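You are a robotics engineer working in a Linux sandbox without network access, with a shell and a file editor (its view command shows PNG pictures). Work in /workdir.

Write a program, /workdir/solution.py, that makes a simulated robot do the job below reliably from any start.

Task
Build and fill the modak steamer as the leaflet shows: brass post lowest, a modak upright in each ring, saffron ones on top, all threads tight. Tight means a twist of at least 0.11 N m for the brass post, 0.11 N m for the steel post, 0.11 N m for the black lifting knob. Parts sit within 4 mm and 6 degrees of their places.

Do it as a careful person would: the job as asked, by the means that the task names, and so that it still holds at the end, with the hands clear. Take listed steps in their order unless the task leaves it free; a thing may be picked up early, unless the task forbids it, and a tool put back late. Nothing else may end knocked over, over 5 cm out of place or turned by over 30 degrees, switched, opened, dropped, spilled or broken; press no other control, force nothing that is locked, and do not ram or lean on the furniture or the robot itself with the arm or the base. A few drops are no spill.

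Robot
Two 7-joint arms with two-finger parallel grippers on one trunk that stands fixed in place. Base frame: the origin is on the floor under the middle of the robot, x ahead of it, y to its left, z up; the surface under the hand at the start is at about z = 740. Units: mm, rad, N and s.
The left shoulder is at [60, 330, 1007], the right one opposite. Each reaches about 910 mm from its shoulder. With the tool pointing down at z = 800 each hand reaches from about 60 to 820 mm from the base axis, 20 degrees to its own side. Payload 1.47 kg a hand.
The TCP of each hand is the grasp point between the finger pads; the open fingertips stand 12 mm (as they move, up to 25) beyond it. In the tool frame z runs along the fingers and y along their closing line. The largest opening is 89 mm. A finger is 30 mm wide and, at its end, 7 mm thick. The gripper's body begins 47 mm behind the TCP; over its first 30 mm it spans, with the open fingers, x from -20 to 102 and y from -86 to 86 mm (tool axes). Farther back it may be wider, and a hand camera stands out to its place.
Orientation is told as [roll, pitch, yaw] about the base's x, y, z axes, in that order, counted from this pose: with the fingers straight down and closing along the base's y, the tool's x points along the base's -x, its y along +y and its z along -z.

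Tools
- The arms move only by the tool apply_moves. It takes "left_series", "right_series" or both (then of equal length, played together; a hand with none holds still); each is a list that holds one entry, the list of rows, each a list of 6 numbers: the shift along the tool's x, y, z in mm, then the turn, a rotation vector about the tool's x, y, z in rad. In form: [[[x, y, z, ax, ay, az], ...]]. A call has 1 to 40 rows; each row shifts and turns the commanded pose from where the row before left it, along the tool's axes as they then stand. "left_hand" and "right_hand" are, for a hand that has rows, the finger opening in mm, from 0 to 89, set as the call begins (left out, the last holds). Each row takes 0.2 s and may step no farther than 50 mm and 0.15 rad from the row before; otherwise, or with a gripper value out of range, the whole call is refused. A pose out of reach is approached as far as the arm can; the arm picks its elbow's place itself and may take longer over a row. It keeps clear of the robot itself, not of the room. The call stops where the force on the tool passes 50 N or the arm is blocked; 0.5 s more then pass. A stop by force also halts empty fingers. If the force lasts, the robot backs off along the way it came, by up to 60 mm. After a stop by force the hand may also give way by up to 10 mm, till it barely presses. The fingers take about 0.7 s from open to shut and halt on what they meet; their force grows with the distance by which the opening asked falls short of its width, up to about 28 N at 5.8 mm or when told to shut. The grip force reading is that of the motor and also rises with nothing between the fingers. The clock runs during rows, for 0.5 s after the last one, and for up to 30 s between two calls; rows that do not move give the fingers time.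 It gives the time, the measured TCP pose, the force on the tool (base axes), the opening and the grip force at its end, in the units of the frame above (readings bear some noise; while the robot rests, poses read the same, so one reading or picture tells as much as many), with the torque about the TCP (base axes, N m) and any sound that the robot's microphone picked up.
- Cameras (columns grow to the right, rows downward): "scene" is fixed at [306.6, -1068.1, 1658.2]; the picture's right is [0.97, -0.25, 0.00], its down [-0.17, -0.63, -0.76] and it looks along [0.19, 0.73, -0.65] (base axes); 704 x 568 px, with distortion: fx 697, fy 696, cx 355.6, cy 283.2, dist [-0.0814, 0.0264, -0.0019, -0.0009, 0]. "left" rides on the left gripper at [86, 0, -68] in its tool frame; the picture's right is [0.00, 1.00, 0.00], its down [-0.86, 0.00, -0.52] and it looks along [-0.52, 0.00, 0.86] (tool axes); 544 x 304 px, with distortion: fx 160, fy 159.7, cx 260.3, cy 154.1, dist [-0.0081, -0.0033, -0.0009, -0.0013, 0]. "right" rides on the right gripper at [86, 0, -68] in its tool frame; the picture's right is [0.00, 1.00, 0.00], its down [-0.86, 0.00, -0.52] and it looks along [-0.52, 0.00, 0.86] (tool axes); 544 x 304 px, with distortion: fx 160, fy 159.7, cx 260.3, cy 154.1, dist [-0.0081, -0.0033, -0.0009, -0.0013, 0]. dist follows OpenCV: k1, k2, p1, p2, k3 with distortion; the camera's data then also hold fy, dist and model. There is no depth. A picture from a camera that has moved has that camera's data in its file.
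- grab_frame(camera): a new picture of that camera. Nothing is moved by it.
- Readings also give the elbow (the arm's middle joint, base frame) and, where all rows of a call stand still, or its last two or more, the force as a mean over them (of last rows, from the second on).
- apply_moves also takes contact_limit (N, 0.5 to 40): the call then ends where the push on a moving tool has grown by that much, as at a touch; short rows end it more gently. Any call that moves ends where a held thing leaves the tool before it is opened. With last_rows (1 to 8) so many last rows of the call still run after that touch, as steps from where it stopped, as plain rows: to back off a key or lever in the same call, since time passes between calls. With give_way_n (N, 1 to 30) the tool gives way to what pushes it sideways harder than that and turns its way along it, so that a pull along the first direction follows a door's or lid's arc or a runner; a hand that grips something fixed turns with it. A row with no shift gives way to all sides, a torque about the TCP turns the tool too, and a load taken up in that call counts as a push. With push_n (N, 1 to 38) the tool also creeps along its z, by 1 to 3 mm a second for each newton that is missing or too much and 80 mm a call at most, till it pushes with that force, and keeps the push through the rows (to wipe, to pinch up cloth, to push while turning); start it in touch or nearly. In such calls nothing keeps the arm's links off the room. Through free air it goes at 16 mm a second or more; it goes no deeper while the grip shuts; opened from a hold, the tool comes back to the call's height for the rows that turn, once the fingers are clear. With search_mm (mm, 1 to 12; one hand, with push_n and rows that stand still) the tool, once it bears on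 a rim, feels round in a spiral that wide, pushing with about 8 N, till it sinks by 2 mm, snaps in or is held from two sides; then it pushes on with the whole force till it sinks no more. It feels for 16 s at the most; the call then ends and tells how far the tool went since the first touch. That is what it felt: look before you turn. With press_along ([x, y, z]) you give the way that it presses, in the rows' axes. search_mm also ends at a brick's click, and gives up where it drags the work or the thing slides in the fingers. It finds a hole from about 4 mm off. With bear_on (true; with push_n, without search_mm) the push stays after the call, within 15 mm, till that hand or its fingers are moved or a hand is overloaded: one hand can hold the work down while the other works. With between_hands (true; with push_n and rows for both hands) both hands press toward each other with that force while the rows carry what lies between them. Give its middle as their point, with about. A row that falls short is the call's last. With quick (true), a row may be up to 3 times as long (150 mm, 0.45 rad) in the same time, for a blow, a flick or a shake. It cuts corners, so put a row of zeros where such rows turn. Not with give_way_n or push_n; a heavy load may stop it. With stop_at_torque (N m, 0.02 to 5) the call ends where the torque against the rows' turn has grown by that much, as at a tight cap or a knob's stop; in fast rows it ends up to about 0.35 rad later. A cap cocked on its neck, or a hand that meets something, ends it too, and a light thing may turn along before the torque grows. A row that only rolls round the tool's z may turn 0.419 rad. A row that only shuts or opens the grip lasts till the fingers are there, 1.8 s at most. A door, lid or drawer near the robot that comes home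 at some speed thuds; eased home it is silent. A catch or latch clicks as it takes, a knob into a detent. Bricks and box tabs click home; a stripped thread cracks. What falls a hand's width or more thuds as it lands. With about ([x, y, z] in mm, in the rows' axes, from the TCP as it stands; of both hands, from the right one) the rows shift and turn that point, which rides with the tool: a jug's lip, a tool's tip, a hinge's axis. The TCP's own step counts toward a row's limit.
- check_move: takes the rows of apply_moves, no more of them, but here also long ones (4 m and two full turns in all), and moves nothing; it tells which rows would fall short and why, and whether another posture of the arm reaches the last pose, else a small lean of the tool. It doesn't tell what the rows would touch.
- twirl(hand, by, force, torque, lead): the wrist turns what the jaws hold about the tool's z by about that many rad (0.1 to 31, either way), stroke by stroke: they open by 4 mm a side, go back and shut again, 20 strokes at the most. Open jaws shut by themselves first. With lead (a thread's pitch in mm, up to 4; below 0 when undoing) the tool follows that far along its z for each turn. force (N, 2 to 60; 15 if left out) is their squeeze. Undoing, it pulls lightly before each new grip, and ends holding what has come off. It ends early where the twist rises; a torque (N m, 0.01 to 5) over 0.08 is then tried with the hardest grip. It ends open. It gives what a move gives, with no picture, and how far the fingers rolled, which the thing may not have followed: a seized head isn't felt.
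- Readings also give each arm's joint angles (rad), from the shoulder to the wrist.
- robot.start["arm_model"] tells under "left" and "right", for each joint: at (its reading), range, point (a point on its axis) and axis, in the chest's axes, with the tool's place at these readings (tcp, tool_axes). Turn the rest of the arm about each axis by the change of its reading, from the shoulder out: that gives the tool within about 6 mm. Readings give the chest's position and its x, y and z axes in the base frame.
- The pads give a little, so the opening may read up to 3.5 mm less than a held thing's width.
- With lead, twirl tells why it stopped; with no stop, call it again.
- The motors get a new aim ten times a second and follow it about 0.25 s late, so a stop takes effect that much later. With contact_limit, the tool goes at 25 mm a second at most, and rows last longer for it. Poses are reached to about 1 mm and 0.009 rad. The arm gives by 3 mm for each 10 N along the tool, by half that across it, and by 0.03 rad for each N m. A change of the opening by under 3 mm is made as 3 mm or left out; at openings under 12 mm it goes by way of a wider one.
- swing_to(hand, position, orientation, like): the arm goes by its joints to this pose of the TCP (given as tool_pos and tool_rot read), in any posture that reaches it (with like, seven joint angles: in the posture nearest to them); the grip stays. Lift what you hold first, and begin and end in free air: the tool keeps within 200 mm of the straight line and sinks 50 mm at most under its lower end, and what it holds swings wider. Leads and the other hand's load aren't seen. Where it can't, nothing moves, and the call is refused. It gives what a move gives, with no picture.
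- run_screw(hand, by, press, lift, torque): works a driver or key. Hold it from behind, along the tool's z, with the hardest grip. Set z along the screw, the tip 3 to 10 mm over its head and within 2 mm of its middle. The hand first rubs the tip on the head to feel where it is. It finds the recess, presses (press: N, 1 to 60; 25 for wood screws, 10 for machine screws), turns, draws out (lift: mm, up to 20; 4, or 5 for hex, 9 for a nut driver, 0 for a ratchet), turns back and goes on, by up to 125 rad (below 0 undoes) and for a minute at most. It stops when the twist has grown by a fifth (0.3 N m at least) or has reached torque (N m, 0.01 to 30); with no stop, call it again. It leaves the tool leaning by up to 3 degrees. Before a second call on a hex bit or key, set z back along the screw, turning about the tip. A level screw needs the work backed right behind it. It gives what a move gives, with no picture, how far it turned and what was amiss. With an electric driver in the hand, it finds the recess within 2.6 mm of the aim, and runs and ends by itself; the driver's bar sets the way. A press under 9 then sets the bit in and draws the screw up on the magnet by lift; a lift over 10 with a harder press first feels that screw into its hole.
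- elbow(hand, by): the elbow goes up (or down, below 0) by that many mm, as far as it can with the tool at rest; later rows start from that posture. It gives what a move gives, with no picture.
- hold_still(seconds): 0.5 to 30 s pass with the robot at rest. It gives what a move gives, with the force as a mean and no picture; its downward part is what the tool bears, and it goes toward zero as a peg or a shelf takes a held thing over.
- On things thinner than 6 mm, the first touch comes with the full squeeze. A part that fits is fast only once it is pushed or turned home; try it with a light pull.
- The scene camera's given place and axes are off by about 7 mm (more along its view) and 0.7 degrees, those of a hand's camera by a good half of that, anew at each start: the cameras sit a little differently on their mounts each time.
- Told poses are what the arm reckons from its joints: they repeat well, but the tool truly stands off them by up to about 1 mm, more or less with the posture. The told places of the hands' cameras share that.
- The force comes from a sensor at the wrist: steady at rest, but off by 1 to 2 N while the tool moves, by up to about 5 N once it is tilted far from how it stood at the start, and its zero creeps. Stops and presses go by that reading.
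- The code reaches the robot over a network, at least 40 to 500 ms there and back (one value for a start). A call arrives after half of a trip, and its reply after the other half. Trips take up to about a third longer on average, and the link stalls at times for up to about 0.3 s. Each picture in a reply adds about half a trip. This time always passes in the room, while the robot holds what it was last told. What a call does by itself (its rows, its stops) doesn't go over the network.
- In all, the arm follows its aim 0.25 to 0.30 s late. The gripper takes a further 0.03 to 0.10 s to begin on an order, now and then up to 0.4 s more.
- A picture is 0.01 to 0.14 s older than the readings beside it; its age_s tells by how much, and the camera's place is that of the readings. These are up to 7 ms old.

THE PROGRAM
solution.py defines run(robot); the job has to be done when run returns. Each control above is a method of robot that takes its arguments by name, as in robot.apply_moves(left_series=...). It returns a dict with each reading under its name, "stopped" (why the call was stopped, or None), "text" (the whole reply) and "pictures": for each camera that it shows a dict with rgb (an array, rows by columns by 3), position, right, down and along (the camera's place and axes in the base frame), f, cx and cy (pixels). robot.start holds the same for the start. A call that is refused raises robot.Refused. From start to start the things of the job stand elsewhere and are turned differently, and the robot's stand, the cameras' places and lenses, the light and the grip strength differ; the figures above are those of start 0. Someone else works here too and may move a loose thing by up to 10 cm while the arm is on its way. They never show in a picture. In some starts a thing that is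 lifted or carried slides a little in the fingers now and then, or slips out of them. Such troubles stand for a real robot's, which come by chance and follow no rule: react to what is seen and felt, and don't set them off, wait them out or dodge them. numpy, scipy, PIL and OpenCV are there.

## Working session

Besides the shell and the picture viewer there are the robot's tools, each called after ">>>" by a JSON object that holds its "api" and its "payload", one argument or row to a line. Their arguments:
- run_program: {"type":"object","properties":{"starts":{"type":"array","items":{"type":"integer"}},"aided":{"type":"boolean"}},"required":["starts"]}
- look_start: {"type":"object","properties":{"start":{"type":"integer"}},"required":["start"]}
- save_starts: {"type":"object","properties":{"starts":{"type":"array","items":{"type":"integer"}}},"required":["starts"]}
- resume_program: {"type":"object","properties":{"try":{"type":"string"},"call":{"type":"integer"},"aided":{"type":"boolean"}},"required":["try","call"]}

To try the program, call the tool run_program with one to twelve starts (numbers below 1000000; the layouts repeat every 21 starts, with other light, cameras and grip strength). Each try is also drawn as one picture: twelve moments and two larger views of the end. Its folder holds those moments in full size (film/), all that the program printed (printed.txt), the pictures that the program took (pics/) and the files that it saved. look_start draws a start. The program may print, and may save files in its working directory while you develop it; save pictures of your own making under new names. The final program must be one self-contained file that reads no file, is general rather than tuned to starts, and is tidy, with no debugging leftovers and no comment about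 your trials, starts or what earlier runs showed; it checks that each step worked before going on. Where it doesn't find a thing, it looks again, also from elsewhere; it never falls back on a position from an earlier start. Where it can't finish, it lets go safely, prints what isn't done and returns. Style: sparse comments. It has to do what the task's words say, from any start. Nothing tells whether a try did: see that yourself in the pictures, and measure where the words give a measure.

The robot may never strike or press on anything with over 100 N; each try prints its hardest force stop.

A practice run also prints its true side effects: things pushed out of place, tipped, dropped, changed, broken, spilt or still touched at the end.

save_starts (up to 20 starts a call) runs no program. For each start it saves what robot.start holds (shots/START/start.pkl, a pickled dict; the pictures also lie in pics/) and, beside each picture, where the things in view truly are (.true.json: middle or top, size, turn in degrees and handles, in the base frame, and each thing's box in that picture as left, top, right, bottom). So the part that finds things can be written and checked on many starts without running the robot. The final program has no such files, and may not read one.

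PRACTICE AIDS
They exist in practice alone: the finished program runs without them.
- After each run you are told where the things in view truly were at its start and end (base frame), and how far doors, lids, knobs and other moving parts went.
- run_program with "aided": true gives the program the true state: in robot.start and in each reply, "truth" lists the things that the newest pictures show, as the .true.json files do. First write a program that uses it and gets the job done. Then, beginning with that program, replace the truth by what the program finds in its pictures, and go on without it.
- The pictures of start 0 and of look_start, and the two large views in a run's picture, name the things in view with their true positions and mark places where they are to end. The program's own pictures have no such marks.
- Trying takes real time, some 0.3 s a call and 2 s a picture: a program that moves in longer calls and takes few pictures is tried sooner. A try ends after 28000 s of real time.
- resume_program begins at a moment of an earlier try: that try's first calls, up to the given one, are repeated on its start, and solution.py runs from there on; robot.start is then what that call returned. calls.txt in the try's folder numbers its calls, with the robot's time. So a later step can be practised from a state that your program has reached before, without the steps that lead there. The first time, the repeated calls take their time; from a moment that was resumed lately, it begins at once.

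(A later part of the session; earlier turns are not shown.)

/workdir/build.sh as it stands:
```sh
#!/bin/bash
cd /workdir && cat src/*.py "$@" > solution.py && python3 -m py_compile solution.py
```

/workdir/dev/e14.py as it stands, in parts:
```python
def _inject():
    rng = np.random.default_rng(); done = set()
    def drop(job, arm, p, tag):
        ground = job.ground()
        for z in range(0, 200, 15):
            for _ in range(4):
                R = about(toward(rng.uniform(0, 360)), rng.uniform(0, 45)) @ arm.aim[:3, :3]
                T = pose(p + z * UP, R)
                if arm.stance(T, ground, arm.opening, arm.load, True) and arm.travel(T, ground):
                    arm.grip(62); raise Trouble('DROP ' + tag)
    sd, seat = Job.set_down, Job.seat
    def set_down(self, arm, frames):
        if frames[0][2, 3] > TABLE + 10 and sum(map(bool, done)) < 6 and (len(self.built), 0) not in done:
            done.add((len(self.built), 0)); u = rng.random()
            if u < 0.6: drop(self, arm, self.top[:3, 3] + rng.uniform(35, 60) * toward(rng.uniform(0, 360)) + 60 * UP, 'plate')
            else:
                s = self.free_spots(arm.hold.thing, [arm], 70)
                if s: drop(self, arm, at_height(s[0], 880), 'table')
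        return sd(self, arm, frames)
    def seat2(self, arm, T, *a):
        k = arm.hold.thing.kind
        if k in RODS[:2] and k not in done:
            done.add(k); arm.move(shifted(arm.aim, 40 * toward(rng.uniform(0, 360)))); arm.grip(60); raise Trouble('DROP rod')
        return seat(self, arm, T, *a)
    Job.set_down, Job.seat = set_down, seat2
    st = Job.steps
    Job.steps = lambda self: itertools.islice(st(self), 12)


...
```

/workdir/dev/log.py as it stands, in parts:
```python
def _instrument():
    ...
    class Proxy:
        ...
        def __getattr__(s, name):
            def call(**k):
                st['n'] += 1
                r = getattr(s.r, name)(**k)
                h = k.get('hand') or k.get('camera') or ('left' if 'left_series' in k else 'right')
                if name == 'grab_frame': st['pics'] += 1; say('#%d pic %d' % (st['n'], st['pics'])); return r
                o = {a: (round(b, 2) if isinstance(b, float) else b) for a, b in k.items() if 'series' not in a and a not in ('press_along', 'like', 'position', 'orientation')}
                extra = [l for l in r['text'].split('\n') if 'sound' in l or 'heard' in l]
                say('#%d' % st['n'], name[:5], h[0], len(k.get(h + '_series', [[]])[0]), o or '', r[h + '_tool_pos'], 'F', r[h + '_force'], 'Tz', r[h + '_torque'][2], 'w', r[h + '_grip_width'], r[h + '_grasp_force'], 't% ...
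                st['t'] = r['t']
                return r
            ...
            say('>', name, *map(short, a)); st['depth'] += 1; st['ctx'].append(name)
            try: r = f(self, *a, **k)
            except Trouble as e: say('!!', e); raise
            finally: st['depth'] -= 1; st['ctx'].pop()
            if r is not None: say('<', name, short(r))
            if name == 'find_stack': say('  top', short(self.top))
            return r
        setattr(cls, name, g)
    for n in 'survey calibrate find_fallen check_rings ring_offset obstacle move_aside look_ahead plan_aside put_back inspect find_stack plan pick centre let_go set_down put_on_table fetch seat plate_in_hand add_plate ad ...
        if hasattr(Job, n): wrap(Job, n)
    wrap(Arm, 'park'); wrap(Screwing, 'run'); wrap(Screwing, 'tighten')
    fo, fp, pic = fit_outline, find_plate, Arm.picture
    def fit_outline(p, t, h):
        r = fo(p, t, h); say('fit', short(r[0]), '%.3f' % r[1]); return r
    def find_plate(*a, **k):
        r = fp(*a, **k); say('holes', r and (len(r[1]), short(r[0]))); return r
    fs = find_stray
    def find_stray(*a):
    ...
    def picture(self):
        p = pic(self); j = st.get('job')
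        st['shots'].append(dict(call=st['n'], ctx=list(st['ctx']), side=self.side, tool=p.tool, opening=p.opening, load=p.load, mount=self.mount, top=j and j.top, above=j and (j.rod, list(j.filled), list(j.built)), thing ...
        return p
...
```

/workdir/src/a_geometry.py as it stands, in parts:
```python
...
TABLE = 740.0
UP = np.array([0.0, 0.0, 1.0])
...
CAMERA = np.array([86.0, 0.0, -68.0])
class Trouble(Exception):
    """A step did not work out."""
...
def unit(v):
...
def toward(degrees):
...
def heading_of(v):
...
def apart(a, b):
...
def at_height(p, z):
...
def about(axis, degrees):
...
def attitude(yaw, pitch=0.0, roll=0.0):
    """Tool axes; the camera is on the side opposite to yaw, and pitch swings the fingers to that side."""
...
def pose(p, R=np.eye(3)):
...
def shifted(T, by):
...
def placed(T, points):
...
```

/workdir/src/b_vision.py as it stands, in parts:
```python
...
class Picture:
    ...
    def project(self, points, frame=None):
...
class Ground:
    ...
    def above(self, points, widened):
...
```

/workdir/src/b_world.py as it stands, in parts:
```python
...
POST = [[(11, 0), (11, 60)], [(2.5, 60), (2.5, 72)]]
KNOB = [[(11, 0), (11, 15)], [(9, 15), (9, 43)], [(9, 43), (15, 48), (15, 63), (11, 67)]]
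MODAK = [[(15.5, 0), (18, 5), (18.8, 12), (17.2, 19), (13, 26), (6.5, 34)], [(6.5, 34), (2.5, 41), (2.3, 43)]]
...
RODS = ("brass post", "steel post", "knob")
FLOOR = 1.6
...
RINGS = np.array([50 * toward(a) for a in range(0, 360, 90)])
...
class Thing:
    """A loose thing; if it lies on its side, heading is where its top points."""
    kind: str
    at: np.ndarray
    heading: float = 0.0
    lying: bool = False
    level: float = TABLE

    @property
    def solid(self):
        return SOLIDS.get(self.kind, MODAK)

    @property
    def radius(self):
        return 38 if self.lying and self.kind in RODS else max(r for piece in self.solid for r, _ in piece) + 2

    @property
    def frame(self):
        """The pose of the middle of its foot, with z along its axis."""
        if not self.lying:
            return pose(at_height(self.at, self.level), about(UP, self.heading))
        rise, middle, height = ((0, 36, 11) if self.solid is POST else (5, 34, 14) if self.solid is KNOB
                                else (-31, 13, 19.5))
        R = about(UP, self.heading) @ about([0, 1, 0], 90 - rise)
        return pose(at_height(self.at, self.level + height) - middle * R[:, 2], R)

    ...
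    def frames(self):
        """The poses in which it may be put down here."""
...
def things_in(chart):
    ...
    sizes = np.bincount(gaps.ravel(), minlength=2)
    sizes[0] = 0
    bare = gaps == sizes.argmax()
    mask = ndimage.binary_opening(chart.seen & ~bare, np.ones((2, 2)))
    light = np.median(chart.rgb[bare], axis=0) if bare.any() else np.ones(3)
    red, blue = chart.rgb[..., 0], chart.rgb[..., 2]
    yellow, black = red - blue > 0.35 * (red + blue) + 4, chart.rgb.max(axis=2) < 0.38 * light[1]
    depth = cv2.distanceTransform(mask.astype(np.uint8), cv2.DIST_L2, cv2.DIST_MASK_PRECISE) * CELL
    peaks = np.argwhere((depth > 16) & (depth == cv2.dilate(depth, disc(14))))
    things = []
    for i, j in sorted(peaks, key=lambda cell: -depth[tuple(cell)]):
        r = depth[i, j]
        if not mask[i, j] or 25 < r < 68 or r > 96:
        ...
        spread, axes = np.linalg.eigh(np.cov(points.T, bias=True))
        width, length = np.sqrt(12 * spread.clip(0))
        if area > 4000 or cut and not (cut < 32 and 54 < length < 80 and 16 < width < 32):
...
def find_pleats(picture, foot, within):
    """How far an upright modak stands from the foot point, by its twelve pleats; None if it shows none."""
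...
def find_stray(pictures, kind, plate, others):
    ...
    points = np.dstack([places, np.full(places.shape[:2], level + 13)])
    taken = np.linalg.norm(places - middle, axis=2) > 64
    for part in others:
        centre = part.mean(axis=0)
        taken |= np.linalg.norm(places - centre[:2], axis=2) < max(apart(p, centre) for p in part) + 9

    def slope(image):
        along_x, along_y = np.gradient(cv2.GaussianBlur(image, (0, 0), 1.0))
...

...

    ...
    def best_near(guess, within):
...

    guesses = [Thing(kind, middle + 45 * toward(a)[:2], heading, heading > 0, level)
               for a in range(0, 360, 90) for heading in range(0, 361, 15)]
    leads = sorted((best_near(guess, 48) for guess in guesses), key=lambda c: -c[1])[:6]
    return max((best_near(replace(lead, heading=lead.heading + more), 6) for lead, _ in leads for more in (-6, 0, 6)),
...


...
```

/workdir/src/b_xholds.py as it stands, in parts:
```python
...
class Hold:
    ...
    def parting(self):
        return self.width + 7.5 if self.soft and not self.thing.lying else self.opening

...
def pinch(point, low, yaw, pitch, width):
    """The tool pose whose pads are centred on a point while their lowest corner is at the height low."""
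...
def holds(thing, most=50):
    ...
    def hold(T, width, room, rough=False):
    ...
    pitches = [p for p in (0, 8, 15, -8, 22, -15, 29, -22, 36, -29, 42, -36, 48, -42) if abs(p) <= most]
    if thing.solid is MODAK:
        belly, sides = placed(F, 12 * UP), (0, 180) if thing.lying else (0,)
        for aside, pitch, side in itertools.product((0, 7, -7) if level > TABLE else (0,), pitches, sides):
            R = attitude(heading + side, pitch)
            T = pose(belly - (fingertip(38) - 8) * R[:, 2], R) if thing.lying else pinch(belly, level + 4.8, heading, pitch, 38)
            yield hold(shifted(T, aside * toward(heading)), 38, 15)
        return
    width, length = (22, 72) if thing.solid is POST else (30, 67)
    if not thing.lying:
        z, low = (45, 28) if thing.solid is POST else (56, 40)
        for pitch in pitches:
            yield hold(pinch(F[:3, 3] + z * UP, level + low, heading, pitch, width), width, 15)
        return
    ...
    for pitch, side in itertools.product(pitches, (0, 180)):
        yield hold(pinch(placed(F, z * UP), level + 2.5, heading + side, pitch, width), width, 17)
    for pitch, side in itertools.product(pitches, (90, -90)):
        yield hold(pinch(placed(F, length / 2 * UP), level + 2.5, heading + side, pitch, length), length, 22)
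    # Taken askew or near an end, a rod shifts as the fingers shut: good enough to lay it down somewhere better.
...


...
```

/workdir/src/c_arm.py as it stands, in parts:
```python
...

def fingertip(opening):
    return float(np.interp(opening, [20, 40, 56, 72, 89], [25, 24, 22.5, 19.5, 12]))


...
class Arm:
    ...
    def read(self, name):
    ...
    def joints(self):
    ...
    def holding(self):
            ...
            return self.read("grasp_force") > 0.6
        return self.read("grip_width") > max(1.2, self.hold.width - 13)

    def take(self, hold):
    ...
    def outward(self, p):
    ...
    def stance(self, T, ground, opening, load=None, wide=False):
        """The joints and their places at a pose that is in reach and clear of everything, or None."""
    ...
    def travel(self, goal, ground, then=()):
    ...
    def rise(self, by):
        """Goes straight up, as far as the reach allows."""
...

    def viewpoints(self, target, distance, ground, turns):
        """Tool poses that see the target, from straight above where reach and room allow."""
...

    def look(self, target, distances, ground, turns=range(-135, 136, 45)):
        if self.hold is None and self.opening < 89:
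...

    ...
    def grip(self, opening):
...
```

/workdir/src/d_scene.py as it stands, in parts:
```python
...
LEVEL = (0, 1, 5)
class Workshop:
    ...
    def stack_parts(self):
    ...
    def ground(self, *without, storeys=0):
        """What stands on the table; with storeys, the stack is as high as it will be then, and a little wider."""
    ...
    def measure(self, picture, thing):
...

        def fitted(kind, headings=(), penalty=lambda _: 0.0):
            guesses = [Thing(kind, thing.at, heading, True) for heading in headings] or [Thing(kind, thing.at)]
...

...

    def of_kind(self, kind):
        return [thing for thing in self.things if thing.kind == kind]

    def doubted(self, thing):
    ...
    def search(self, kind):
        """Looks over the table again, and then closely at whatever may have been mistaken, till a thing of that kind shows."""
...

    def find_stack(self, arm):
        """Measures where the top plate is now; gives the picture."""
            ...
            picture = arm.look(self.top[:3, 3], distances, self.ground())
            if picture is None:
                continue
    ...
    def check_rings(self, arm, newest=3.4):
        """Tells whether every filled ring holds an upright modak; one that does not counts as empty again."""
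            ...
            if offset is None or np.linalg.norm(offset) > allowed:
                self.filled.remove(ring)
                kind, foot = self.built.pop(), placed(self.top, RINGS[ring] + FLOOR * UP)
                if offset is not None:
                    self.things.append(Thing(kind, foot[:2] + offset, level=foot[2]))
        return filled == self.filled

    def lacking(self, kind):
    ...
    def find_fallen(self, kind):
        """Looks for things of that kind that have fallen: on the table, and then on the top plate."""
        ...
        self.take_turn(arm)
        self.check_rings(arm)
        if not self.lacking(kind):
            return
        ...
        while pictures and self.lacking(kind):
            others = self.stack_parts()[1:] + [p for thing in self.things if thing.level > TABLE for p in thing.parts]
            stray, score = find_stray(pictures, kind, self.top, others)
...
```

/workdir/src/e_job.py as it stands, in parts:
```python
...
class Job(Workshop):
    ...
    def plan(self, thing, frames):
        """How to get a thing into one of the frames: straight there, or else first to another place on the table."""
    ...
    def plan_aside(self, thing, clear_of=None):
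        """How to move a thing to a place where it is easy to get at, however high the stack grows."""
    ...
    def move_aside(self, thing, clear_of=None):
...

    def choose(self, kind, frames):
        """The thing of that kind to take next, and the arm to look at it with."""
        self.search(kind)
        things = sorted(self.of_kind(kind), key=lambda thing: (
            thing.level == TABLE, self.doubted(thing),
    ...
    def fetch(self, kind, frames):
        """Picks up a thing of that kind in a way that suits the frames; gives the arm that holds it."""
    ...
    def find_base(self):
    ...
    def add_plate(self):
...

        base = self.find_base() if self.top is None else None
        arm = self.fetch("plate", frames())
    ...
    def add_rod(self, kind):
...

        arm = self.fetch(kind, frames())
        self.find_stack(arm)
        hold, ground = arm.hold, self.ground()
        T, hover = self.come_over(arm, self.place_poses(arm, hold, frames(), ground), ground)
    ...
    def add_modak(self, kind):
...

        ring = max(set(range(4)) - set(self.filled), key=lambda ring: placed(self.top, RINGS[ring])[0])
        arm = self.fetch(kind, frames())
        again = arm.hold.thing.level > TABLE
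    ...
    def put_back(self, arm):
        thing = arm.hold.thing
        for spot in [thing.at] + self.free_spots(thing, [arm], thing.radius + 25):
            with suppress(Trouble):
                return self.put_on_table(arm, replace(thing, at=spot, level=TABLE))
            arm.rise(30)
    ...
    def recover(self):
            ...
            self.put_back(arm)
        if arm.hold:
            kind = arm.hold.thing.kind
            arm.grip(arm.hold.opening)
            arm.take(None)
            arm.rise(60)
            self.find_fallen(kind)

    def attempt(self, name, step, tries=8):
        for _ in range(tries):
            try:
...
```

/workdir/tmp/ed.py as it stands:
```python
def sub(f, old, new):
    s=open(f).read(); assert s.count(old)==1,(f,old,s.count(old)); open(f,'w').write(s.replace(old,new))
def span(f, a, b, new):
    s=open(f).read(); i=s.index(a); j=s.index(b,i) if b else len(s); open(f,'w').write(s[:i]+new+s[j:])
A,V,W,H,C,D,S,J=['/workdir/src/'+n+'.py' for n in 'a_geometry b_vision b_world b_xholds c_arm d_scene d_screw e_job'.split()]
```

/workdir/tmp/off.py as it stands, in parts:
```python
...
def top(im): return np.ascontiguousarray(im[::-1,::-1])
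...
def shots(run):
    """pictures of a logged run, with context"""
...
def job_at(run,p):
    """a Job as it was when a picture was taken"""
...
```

View /workdir/tmp/o.png

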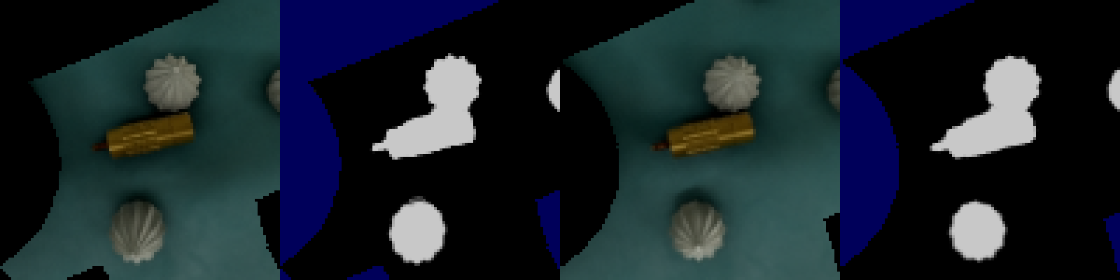

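```bash
cd /workdir && python3 - <<'EOF'
exec(open('/workdir/tmp/ed.py').read())
sub(W,"depth > 16) &","depth > 17.2) &")
sub(W,'''    """A loose thing; if it lies on its side, heading is where its top points."""''','''    """A loose thing; if it lies on its side, heading is where its top points, and prop how far an edge tilts it."""''')
sub(W,"    level: float = TABLE\n","    level: float = TABLE\n    prop: float = 0.0\n")
sub(W,'''about([0, 1, 0], 90 - rise)
        return pose(at_height(self.at, self.level + height) - middle * R[:, 2], R)''','''about([0, 1, 0], 90 - rise - self.prop)
        return pose(at_height(self.at, self.level + height + 0.5 * abs(self.prop)) - middle * R[:, 2], R)''')
sub(W,"axis=2) > 64\n","axis=2) > (82 if kind in RODS else 66)\n")
sub(W,'''    guesses = [Thing(kind, middle + 45 * toward(a)[:2], heading, heading > 0, level)
               for a in range(0, 360, 90) for heading in range(0, 361, 15)]
    leads = sorted((best_near(guess, 48) for guess in guesses)''','''    poses = [(True, heading, prop) for heading in range(0, 360, 15) for prop in ((0, 16, -16) if kind in RODS else (0,))]
    guesses = [Thing(kind, middle + 50 * toward(a)[:2], heading, lying, level, prop)
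               for a in range(0, 360, 90) for lying, heading, prop in poses + [(False, 0, 0)] * (kind not in RODS)]
    leads = sorted((best_near(guess, 60) for guess in guesses)''')
span(W,"    for part in others:\n        centre","    def slope(",'''    for part in others:
        centre = part.mean(axis=0)
        taken |= np.linalg.norm(places - centre[:2], axis=2) < max(apart(p, centre) for p in part) + 9

''')
span(H,"    if thing.solid is MODAK:\n        belly","    width, length =",'''    if thing.solid is MODAK:
        belly, cramped = placed(F, 12 * UP), level > TABLE
        asides = (0, 5, -5, 10, -10) if cramped else (0,)
        sides = (0,) if not thing.lying else (0, 180, 20, 200, -20, 160) if cramped else (0, 180)
        for room, aside, pitch, side in itertools.product((15, 10)[:1 + cramped], asides, pitches[:4 if cramped else None], sides):
            R = attitude(heading + side, pitch)
            T = (pose(belly - (fingertip(38) - (4.5 if cramped else 8)) * R[:, 2], R) if thing.lying
                 else pinch(belly, level + 4.8, heading, pitch, 38))
            yield hold(shifted(T, aside * toward(heading + side)), 40 if thing.lying and cramped else 38, room,
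                       rough=thing.lying and cramped)
        return
''')
sub(H,'''        return self.width + 7.5 if self.soft''','''        return self.width + 7.5 if self.soft''')
sub(H,"yield hold(pinch(placed(F, z * UP), level + 2.5, heading + side, pitch, width), width, 17)","yield hold(pinch(placed(F, z * UP), level + 2.5, heading + side, pitch, width), width, 17, level > TABLE)")
sub(H,"heading + side, pitch, length), length, 22)","heading + side, pitch, length), length, 22, level > TABLE)")
sub(C,'''        return self.read("grip_width") > max(1.2, self.hold.width - 13)''','''        return max(1.2, self.hold.width - 13) < self.read("grip_width") < self.hold.opening - 3''')
span(C,"    def viewpoints(","    def call(",'''    def viewpoints(self, target, distance, ground, turns, beside):
        """Tool poses that see the target, from straight above or beside that, where reach and room allow."""
        out, found = self.outward(target), []
        for lean, spin, aside in itertools.product(range(0, 45, 8), turns, {beside, -beside}):
            tip = about(toward(out + 90), -lean)
            R = tip @ attitude(out + 180 + spin, 12.5)
            eye = target + distance * tip @ UP + aside * R[:, 1]
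            T = pose(eye - R @ CAMERA, R)
            state = self.stance(T, ground, self.opening, self.load, wide=True)
            if state:
                hidden = ground.above(np.linspace(target + 85 * unit(eye - target), eye, 12), 10) < 0 and distance < 320
                cost = lean / 3 + abs(state[0][6] - self.joints[6]) + 6 * max(0, 0.55 - state[0][5]) + 20 * hidden
                found.append((cost + (apart(T[:3, 3], self.aim[:3, 3]) / 60 if beside else 0), T))
        return [T for _, T in sorted(found, key=lambda c: c[0])]

    def look(self, target, distances, ground, turns=ALL_ROUND, beside=0):
        if self.hold is None and self.opening < 89:
            self.grip(89)
        for distance in distances:
            for T in self.viewpoints(target, distance, ground, turns, beside)[:3]:
                if self.travel(T, ground):
                    return self.picture()
        return None

''')
sub(C,"def fingertip(opening):","ALL_ROUND = range(-135, 136, 45)\n\n\ndef fingertip(opening):")
s=open(D).read().replace("range(-135, 136, 45)","ALL_ROUND"); open(D,'w').write(s)
span(D,"        def fitted(","    def of_kind(",'''        def fitted(guesses, penalty=lambda _: 0.0):
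            best, misfit = min((fit_outline(picture, guess, hidden) for guess in guesses),
                               key=lambda c: c[1] + penalty(c[0]))
            return best if misfit < 0.3 else None

        def lying(headings):
            return [Thing(thing.kind, thing.at, heading, True) for heading in headings]

        if thing.kind in ("plate", "base"):
            found = find_plate(picture, [pose(at_height(thing.at, TABLE))], range(0, 180, 2), 14, LEVEL)
            if found and len(found[1]) >= 16:
                return Thing("plate", found[0][:2, 3], heading_of(found[0][:3, 0]))
            if thing.kind == "plate" and (self.top is not None or self.of_kind("base")):
                return None
            return fitted([Thing("base", thing.at)])
        if thing.kind in RODS:
            return fitted([Thing(thing.kind, thing.at)] + lying((thing.heading, thing.heading + 180)))
        upright = fitted([Thing(thing.kind, thing.at)])
        if upright and find_pleats(picture, upright.frame[:3, 3], 3) is not None:
            return upright
        return fitted(lying(range(0, 360, 45)), partial(unevenness, picture))

''')
span(D,"    def find_stack(","            if picture is None:",'''    def find_stack(self, arm, beside=0):
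        """Measures where the top plate is now; gives the picture."""
        for distances, aside in (((160, 190, 230, 280), beside), ((260, 220), 0), ((190, 230), 0)):
            picture = arm.look(self.top[:3, 3], distances, self.ground(), beside=aside)
''')
sub(D,'''        self.check_rings(arm)
        if not self.lacking''','''        if self.rod:
            self.check_rings(arm)
        if not self.lacking''')
sub(D,'''                self.filled.remove(ring)
                kind, foot = self.built.pop(), placed(self.top, RINGS[ring] + FLOOR * UP)
                if offset is not None:
                    self.things.append(Thing(kind, foot[:2] + offset, level=foot[2]))
        return filled == self.filled
''','''                self.give_up_ring(ring, offset)
        return filled == self.filled

    def give_up_ring(self, ring, offset):
        """Counts a ring as empty, and its modak as loose if it is known where it stands."""
        self.filled.remove(ring)
        kind, foot = self.built.pop(), placed(self.top, RINGS[ring] + FLOOR * UP)
        if offset is not None:
            self.things.append(Thing(kind, foot[:2] + offset, level=foot[2]))

    @property
    def strays(self):
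        return [thing for thing in self.things if thing.level > TABLE]
''')
sub(D,"[p for thing in self.things if thing.level > TABLE for p in thing.parts]","[points for thing in self.strays for points in thing.parts]")
sub(J,'''        arm = self.fetch(kind, frames())
        self.find_stack(arm)
        hold, ground''','''        self.clear_plate()
        arm = self.fetch(kind, frames())
        self.find_stack(arm, beside=110)
        hold, ground''')
sub(J,'''        base = self.find_base() if''','''        self.clear_plate()
        base = self.find_base() if''')
sub(J,'''        ring = max(set(range(4)) - set(self.filled), key=lambda ring: placed(self.top, RINGS[ring])[0])
''','''        if [(stray.kind, stray.lying) for stray in self.strays] != [(kind, False)]:
            self.clear_plate()
        ring = min(set(range(4)) - set(self.filled), key=lambda ring: (
            [apart(stray.at, placed(self.top, RINGS[ring])) for stray in self.strays], -placed(self.top, RINGS[ring])[0]))
        if self.strays and not self.plan(self.strays[0], frames()):
            self.clear_plate()
''')
sub(J,'''    def choose(self''','''    def clear_plate(self):
        """Takes all that is loose on the top plate down to the table, with any modak that is in the way."""
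        while self.strays:
            movable = next((stray for stray in self.strays if self.plan_aside(stray)), None)
            if movable:
                self.move_aside(movable)
            elif self.filled:
                nearest = min(self.filled, key=lambda ring: apart(placed(self.top, RINGS[ring]), self.strays[0].at))
                self.give_up_ring(nearest, np.zeros(2))
            else:
                raise Trouble(f"cannot get the {self.strays[0].kind} off the top plate")

    def choose(self''')
sub(J,'''        self.search(kind)
        things''','''        self.search(kind)
        things''')
sub(J,"replace(thing, at=spot, level=TABLE)","replace(thing, at=spot, level=TABLE, prop=0.0)")
sub(J,'''        for spot in [thing.at] + self.free_spots''','''        for spot in [thing.at] * (thing.level == TABLE) + self.free_spots''')
sub(J,'''        if arm.hold:
            kind = arm.hold.thing.kind
            arm.grip(arm.hold.opening)
            arm.take(None)
            arm.rise(60)
            self.find_fallen(kind)
''','''        if arm.hold:
            kind = arm.hold.thing.kind
            arm.grip(arm.hold.opening)
            arm.take(None)
            arm.rise(60)
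            self.find_fallen(kind)
        elif any(self.doubted(stray) for stray in self.strays):
            self.find_fallen(self.strays[0].kind)
''')
s=open('dev/e14.py').read().replace("frames[0][2, 3] > TABLE + 10 and","frames[0][2, 3] > TABLE + 25 and arm.hold.soft and").replace("u < 0.6","u < 0.85").replace("islice(st(self), 12)","islice(st(self), 9)").replace("if k in RODS[:2] and k not in done:","if k in RODS[:2] and k not in done and rng.random() < 0.5:")
open('dev/e14.py','w').write(s)
sub('dev/log.py',"(t.kind, t.at, t.heading, t.lying, t.level)","(t.kind, t.at, t.heading, t.lying, t.level, t.prop)")
sub('dev/log.py',"'survey calibrate","'clear_plate survey calibrate")
EOF
./build.sh dev/log.py dev/e14.py; cat > tmp/v13.py <<'EOF'
exec(open('/workdir/tmp/off.py').read())
tiles=[]
for run,k,kind in (('030_start3',240,'steel post'),('030_start8',67,'brass post'),('030_start5',121,'white modak'),('030_start9',125,'white modak'),('030_start9',125,'knob')):
    run='/workdir/runs/'+run; P=shots(run); Q=P[k-3:k]; j=job_at(run,Q[-1]); j.things=[t for t in j.things if t.level==TABLE]
    t0=time.time(); t,s=find_stray(Q,kind,j.top,j.stack_parts()[1:]); j.things.append(t); t1=time.time(); pl=j.plan_aside(t)
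    print(run[-6:],t.at.round(),t.heading,t.lying,t.prop,'%.2f %.1fs %.1fs'%(s,t1-t0,time.time()-t1),pl and (pl.hold.width,pl.hold.room,pl.hold.grip[:3,3].round()))
    p=Q[1]; c=p.project(j.top[:3,3]).astype(int); lo=(c-100).clip(0)
    im=cv2.resize(np.pad(p.rgb,((0,200),(0,200),(0,0)))[lo[1]:lo[1]+200,lo[0]:lo[0]+200,::-1],None,fx=1.4,fy=1.4,interpolation=cv2.INTER_CUBIC)
    for x in t.parts: cv2.polylines(im,[cv2.convexHull(((p.project(x)-lo+.5)*1.4).astype(np.int32))],True,(0,0,255))
    tiles.append(im)
cv2.imwrite('tmp/o.png',np.hstack(tiles))
EOF
python3 tmp/v13.py;  OMP_NUM_THREADS=1 python3 tmp/mock.py 200 12
```

```text
start3 [587. 102.] 51 True -16 0.42 6.9s 2.1s None
start8 [707.  34.] 315 True 0 0.45 7.1s 0.8s (72, 22, array([-11.,   0.,  36.]))
start5 [636.  23.] 120 True 0 0.75 2.7s 0.3s (40, 15, array([-17.,   0.,   2.]))
start9 [656. 288.] 204 True 0 0.66 2.8s 0.2s None
start9 [572. 270.] 294 True 0 0.54 7.1s 0.7s (67, 22, array([-9.,  0., 34.]))
12 212 | Lpl0|||Rbr_e29 Rbr_42 Rbr0|R0|R0|R0|R0|| Lpl0|Rst_42 Rst0|R8|R0|R0|R8|| Lpl0|Rkn_0 Rkn_36 Rkn0|R8|R0|R0|R0 | calls 358 pics 82 rows 3028 24s
```

View /workdir/tmp/o.png

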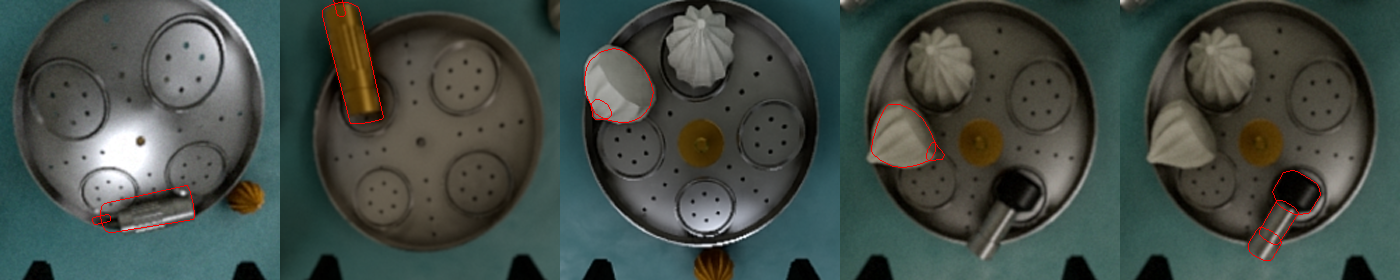

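```bash
cd /workdir && python3 - <<'EOF'
exec(open('/workdir/tmp/ed.py').read())
sub(W,'''        rise, middle, height = ((0, 36, 11) if self.solid is POST else (5, 34, 14) if self.solid is KNOB
                                else (-31, 13, 19.5))''','''        lift = abs(self.prop) / 2
        rise, middle, height = ((0, 36, 11 + lift) if self.solid is POST else (5, 34, 14 + lift) if self.solid is KNOB
                                else (-31, 13, 19.5))''')
sub(W,"self.level + height + 0.5 * abs(self.prop))","self.level + height)")
sub(W,"if kind in RODS else (0,))]","if kind in RODS else (0, 28))]")
EOF
./build.sh dev/log.py dev/e14.py; python3 tmp/v13.py | sed -n 3,4p
```

```text
start5 [636.  23.] 120 True 0 0.75 4.5s 0.3s (40, 15, array([-17.,   0.,   2.]))
start9 [655. 286.] 81 True 28 0.78 4.6s 0.3s (40, 15, array([-20.,   1.,  14.]))
```

>>> {"api": "run_program", "payload": {
  "starts": [10,11,12,14]
}}

```text
start 10: the program ran to its end; ended at 1855 s after 1031 calls; force stops 0; side effects: none; picture: runs/031_start10/film.png
truly, at the start (base frame, mm): steamer base middle [620.0, 150.0, 763.0], turned -90.0 degrees; steamer plate middle [434.0, 378.0, 747.0], turned -159.0 degrees; white modak middle [795.0, -83.0, 761.0], turned 81.0 degrees; white modak middle [554.0, 12.0, 761.0], turned 122.0 degrees; white modak middle [763.0, -152.0, 761.0], turned -110.0 degrees; white modak middle [794.0, 1.0, 761.0], turned -165.0 degrees; steamer plate middle [640.0, 590.0, 747.0], turned 99.0 degrees; white modak middle [409.0, -158.0, 761.0], turned 124.0 degrees; white modak middle [609.0, -190.0, 761.0], turned -90.0 degrees; white modak middle [581.0, -68.0, 761.0], turned 24.0 degrees; white modak middle [657.0, -57.0, 761.0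], turned -161.0 degrees; steamer plate middle [681.0, 375.0, 747.0], turned -58.0 degrees; saffron modak middle [465.0, 221.0, 761.0], turned 74.0 degrees; saffron modak middle [611.0, -315.0, 761.0], turned -169.0 degrees; saffron modak middle [459.0, 2.0, 761.0], turned -24.0 degrees; saffron modak middle [356.0, 60.0, 761.0], turned 54.0 degrees
truly, at the end (base frame, mm): steamer base middle [621.0, 149.0, 763.0], turned -92.0 degrees; steamer plate middle [470.0, 374.0, 747.0], turned 173.0 degrees; white modak middle [795.0, -83.0, 761.0], turned 81.0 degrees; white modak middle [671.0, 147.0, 796.0], turned 154.0 degrees; white modak middle [763.0, -152.0, 761.0], turned -110.0 degrees; white modak middle [794.0, 1.0, 761.0], turned -165.0 degrees; steamer plate middle [640.0, 590.0, 747.0], turned 99.0 degrees; white modak middle [622.0, 198.0, 796.0], turned -165.0 degrees; white modak middle [569.0, 149.0, 796.0], turned -93.0 degrees; white modak middle [621.0, 99.0, 796.0], turned 0.0 degrees; white modak middle [657.0, -57.0, 761.0], turned -161.0 degrees; steamer plate middle [620.0, 149.0, 779.0], turned -1.0 degrees; saffron modak middle [444.0, 192.0, 761.0], turned 68.0 degrees; saffron modak middle [611.0, -315.0, 761.0], turned -169.0 degrees; saffron modak middle [459.0, 2.0, 761.0], turned -24.0 degrees; saffron modak middle [356.0, 60.0, 761.0], turned 54.0 degrees
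plate 1: SLIP
brass post: DROP rod
brass post: SLIP
brass post: SLIP
wmodak 1/1: SLIP
wmodak 1/1: DROP plate
wmodak 1/1: missed the wmodak
wmodak 2/1: DROP plate
wmodak 2/1: SLIP
wmodak 3/1: DROP table
wmodak 4/1: DROP table
the steamer is built and filled
calls 1031 pics 292 t 1854.8

start 11: the program ran to its end; ended at 1178 s after 585 calls; force stops 0; side effects: none; picture: runs/031_start11/film.png
truly, at the start (base frame, mm): steamer base middle [617.0, 126.0, 763.0], turned -90.0 degrees; steamer plate middle [463.0, 383.0, 747.0], turned 130.0 degrees; white modak middle [340.0, -27.0, 761.0], turned -35.0 degrees; white modak middle [403.0, 118.0, 761.0], turned -13.0 degrees; white modak middle [706.0, -171.0, 761.0], turned -178.0 degrees; white modak middle [424.0, -196.0, 761.0], turned 3.0 degrees; steamer plate middle [471.0, 624.0, 747.0], turned -170.0 degrees; white modak middle [576.0, -29.0, 761.0], turned 140.0 degrees; white modak middle [809.0, 133.0, 761.0], turned -123.0 degrees; white modak middle [493.0, 67.0, 761.0], turned -73.0 degrees; white modak middle [584.0, -119.0, 761.0], turned -12.0 degrees; steamer plate middle [699.0, 352.0, 747.0], turned 180.0 degrees; saffron modak middle [643.0, -161.0, 761.0], turned -1.0 degrees; saffron modak middle [649.0, -305.0, 761.0], turned 135.0 degrees; saffron modak middle [799.0, -9.0, 761.0], turned 47.0 degrees; saffron modak middle [667.0, -77.0, 761.0], turned -94.0 degrees
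truly, at the end (base frame, mm): steamer base middle [616.0, 125.0, 763.0], turned -92.0 degrees; steamer plate middle [616.0, 125.0, 779.0], turned 88.0 degrees; white modak middle [617.0, 177.0, 796.0], turned -73.0 degrees; white modak middle [666.0, 120.0, 796.0], turned 13.0 degrees; white modak middle [706.0, -171.0, 761.0], turned -178.0 degrees; white modak middle [588.0, 372.0, 755.0], turned 146.0 degrees; steamer plate middle [471.0, 624.0, 747.0], turned -170.0 degrees; white modak middle [559.0, -33.0, 761.0], turned 99.0 degrees; white modak middle [809.0, 133.0, 761.0], turned -123.0 degrees; white modak middle [651.0, 172.0, 790.0], turned 76.0 degrees; white modak middle [584.0, -119.0, 761.0], turned -12.0 degrees; steamer plate middle [699.0, 352.0, 747.0], turned 180.0 degrees; saffron modak middle [643.0, -161.0, 761.0], turned -1.0 degrees; saffron modak middle [649.0, -305.0, 761.0], turned 135.0 degrees; saffron modak middle [799.0, -9.0, 761.0], turned 47.0 degrees; saffron modak middle [667.0, -77.0, 761.0], turned -94.0 degrees
brass post: DROP rod
brass post: SLIP
wmodak 1/1: DROP plate
wmodak 2/1: DROP table
wmodak 3/1: DROP plate
wmodak 3/1: cannot get the wmodak off the top plate
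wmodak 3/1: cannot get the wmodak off the top plate
wmodak 3/1: cannot get the wmodak off the top plate
wmodak 3/1: cannot get the wmodak off the top plate
wmodak 3/1: cannot get the wmodak off the top plate
wmodak 3/1: cannot get the wmodak off the top plate
wmodak 3/1: cannot get the wmodak off the top plate
not done: wmodak 3/1; wmodak 4/1
calls 585 pics 163 t 1177.9

start 12: the program ran to its end; ended at 676 s after 458 calls; force stops 0; side effects: none; picture: runs/031_start12/film.png
truly, at the start (base frame, mm): steamer base middle [612.0, 37.0, 763.0], turned -91.0 degrees; steamer plate middle [482.0, 251.0, 747.0], turned -67.0 degrees; white modak middle [451.0, -75.0, 761.0], turned -143.0 degrees; white modak middle [464.0, 88.0, 761.0], turned -32.0 degrees; white modak middle [419.0, -159.0, 761.0], turned -30.0 degrees; white modak middle [800.0, -187.0, 761.0], turned -166.0 degrees; steamer plate middle [694.0, 536.0, 747.0], turned 59.0 degrees; white modak middle [685.0, -148.0, 761.0], turned 130.0 degrees; white modak middle [578.0, -263.0, 761.0], turned 60.0 degrees; white modak middle [339.0, -251.0, 761.0], turned -164.0 degrees; white modak middle [590.0, -383.0, 761.0], turned -71.0 degrees; steamer plate middle [706.0, 281.0, 747.0], turned -63.0 degrees; saffron modak middle [508.0, -289.0, 761.0], turned -170.0 degrees; saffron modak middle [662.0, -265.0, 761.0], turned 52.0 degrees; saffron modak middle [756.0, -412.0, 761.0], turned -33.0 degrees; saffron modak middle [614.0, -157.0, 761.0], turned 179.0 degrees
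truly, at the end (base frame, mm): steamer base middle [609.0, 35.0, 763.0], turned -91.0 degrees; steamer plate middle [609.0, 33.0, 784.0], turned -83.0 degrees; white modak middle [451.0, -75.0, 761.0], turned -143.0 degrees; white modak middle [507.0, 57.0, 755.0], turned 34.0 degrees; white modak middle [419.0, -159.0, 761.0], turned -30.0 degrees; white modak middle [800.0, -187.0, 761.0], turned -166.0 degrees; steamer plate middle [593.0, -79.0, 767.0], turned -48.0 degrees; white modak middle [685.0, -148.0, 761.0], turned 130.0 degrees; white modak middle [578.0, -263.0, 761.0], turned 60.0 degrees; white modak middle [339.0, -251.0, 761.0], turned -164.0 degrees; white modak middle [590.0, -383.0, 761.0], turned -71.0 degrees; steamer plate middle [701.0, 287.0, 747.0], turned -35.0 degrees; saffron modak middle [508.0, -289.0, 761.0], turned -170.0 degrees; saffron modak middle [662.0, -265.0, 761.0], turned 52.0 degrees; saffron modak middle [756.0, -412.0, 761.0], turned -33.0 degrees; saffron modak middle [616.0, -172.0, 761.0], turned 179.0 degrees
plate 1: SLIP
plate 1: the plate did not go over the stud
plate 1: missed the plate
plate 1: the plate did not go over the stud
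plate 1: the plate did not go over the stud
plate 1: the plate did not go over the stud
plate 1: the plate did not go over the stud
plate 1: found no clear way
not done: plate 1; look over the right side; make way for storey 1; br
calls 458 pics 95 t 676.0

start 14: the program ran to its end; ended at 1090 s after 552 calls; force stops 0; side effects: none; picture: runs/031_start14/film.png
truly, at the start (base frame, mm): steamer base middle [620.0, 150.0, 763.0], turned -90.0 degrees; steamer plate middle [538.0, 335.0, 747.0], turned -96.0 degrees; white modak middle [662.0, -154.0, 761.0], turned 9.0 degrees; white modak middle [792.0, 105.0, 761.0], turned 161.0 degrees; white modak middle [489.0, 168.0, 761.0], turned 13.0 degrees; white modak middle [538.0, -6.0, 761.0], turned -111.0 degrees; steamer plate middle [609.0, 540.0, 747.0], turned -72.0 degrees; white modak middle [820.0, -4.0, 761.0], turned 89.0 degrees; white modak middle [716.0, -245.0, 761.0], turned 26.0 degrees; white modak middle [404.0, 116.0, 761.0], turned -130.0 degrees; white modak middle [496.0, -143.0, 761.0], turned 50.0 degrees; steamer plate middle [782.0, 400.0, 747.0], turned -56.0 degrees; saffron modak middle [466.0, -53.0, 761.0], turned 38.0 degrees; saffron modak middle [732.0, -129.0, 761.0], turned -101.0 degrees; saffron modak middle [647.0, -241.0, 761.0], turned 173.0 degrees; saffron modak middle [337.0, -113.0, 761.0], turned -146.0 degrees
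truly, at the end (base frame, mm): steamer base middle [618.0, 147.0, 763.0], turned -93.0 degrees; steamer plate middle [618.0, 146.0, 779.0], turned 177.0 degrees; white modak middle [662.0, -154.0, 761.0], turned 9.0 degrees; white modak middle [792.0, 105.0, 761.0], turned 161.0 degrees; white modak middle [620.0, 193.0, 796.0], turned 34.0 degrees; white modak middle [615.0, 92.0, 796.0], turned 133.0 degrees; steamer plate middle [609.0, 540.0, 747.0], turned -72.0 degrees; white modak middle [820.0, -4.0, 761.0], turned 89.0 degrees; white modak middle [716.0, -245.0, 761.0], turned 26.0 degrees; white modak middle [669.0, 143.0, 796.0], turned 96.0 degrees; white modak middle [496.0, -143.0, 761.0], turned 50.0 degrees; steamer plate middle [782.0, 400.0, 747.0], turned -56.0 degrees; saffron modak middle [466.0, -53.0, 761.0], turned 38.0 degrees; saffron modak middle [732.0, -129.0, 761.0], turned -101.0 degrees; saffron modak middle [647.0, -241.0, 761.0], turned 173.0 degrees; saffron modak middle [337.0, -113.0, 761.0], turned -146.0 degrees
wmodak 1/1: DROP plate
wmodak 2/1: DROP plate
wmodak 3/1: DROP plate
wmodak 3/1: a modak does not stand in the middle of its ring
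wmodak 3/1: the fingers met something
wmodak 3/1: the fingers met something
wmodak 3/1: the fingers met something
wmodak 3/1: the fingers met something
wmodak 3/1: the fingers met something
wmodak 3/1: the fingers met something
not done: wmodak 3/1; wmodak 4/1
calls 552 pics 139 t 1089.5
```

```bash
cd /workdir; awk '/ pic /{p=$3} /!!|> pick|< plate_in_hand|> seat|< inspect|> set_down/{sub(/^ */,""); if($0!=l) print "p" p, $0; l=$0}' runs/031_start12/log.txt | sed 's/hold(//; s/> //; s/  */ /g' | cut -c1-100 | head -36
```

```text
p16 < inspect base@612.8,37.5 h0
p17 < inspect plate@483.4,250.9 h113
p17 pick left plate@483.4,250.9 h113 w3)
p19 < plate_in_hand T[485.17 252.46 760.69][ -2.6 -3.2 113.1]
p20 < inspect base@612.4,37.2 h0
p21 < plate_in_hand T[609.11 41.65 787.79][ 1.3 -6.9 87.1]
p21 seat left T[665.42 95.32 808.44][ 8.1 6.3 138. ] . 7
p21 !! stopped in row 1 (left hand): the held thing left the tool; the commanded pose is now the mea
p31 < inspect base@617.9,37.5 h0
p32 < inspect plate@707.3,280.5 h117
p32 pick left plate@707.3,280.5 h117 w3)
p34 < plate_in_hand T[709.54 282.35 761.14][ -3.3 -2.3 117.6]
p35 < inspect base@618.4,38.9 h0
p36 < plate_in_hand T[619.82 39.08 797.94][-0.5 -0.4 90.5]
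p36 seat left T[672.59 93. 802.6 ][ 4.4 -0.8 134.2] . 7
p36 !! the plate did not go over the stud
p37 set_down left .
p38 < inspect base@616.9,36.2 h0
p39 < inspect plate@707.4,279.3 h147
p39 pick left plate@707.4,279.3 h147 w3)
p40 !! missed the plate
p41 < inspect base@617.2,36.6 h0
p42 < inspect plate@694.7,535.8 h59
p42 pick left plate@694.7,535.8 h59 w3)
p44 < plate_in_hand T[693.59 535.83 762.14][ -2.1 -2.6 -121. ]
p45 < inspect base@616.8,41.7 h0
p46 < plate_in_hand T[618.95 42.45 796.82][-0.6 -0.4 90.5]
p46 seat left T[669.73 96.68 802.24][ 3.7 0.4 135.2] . 7
p46 !! the plate did not go over the stud
p47 set_down left .
p48 < inspect base@616.7,36.6 h0
p49 < inspect plate@695.8,534.9 h-1
p49 pick left plate@695.8,534.9 h-1 w3)
p51 < plate_in_hand T[695.5 536.8 763.26][ -1.6 -2.2 179.5]
p52 < inspect base@617.6,39.1 h0
p53 < plate_in_hand T[620.22 39.98 791.69][-1.5 -2.7 89.9]
```

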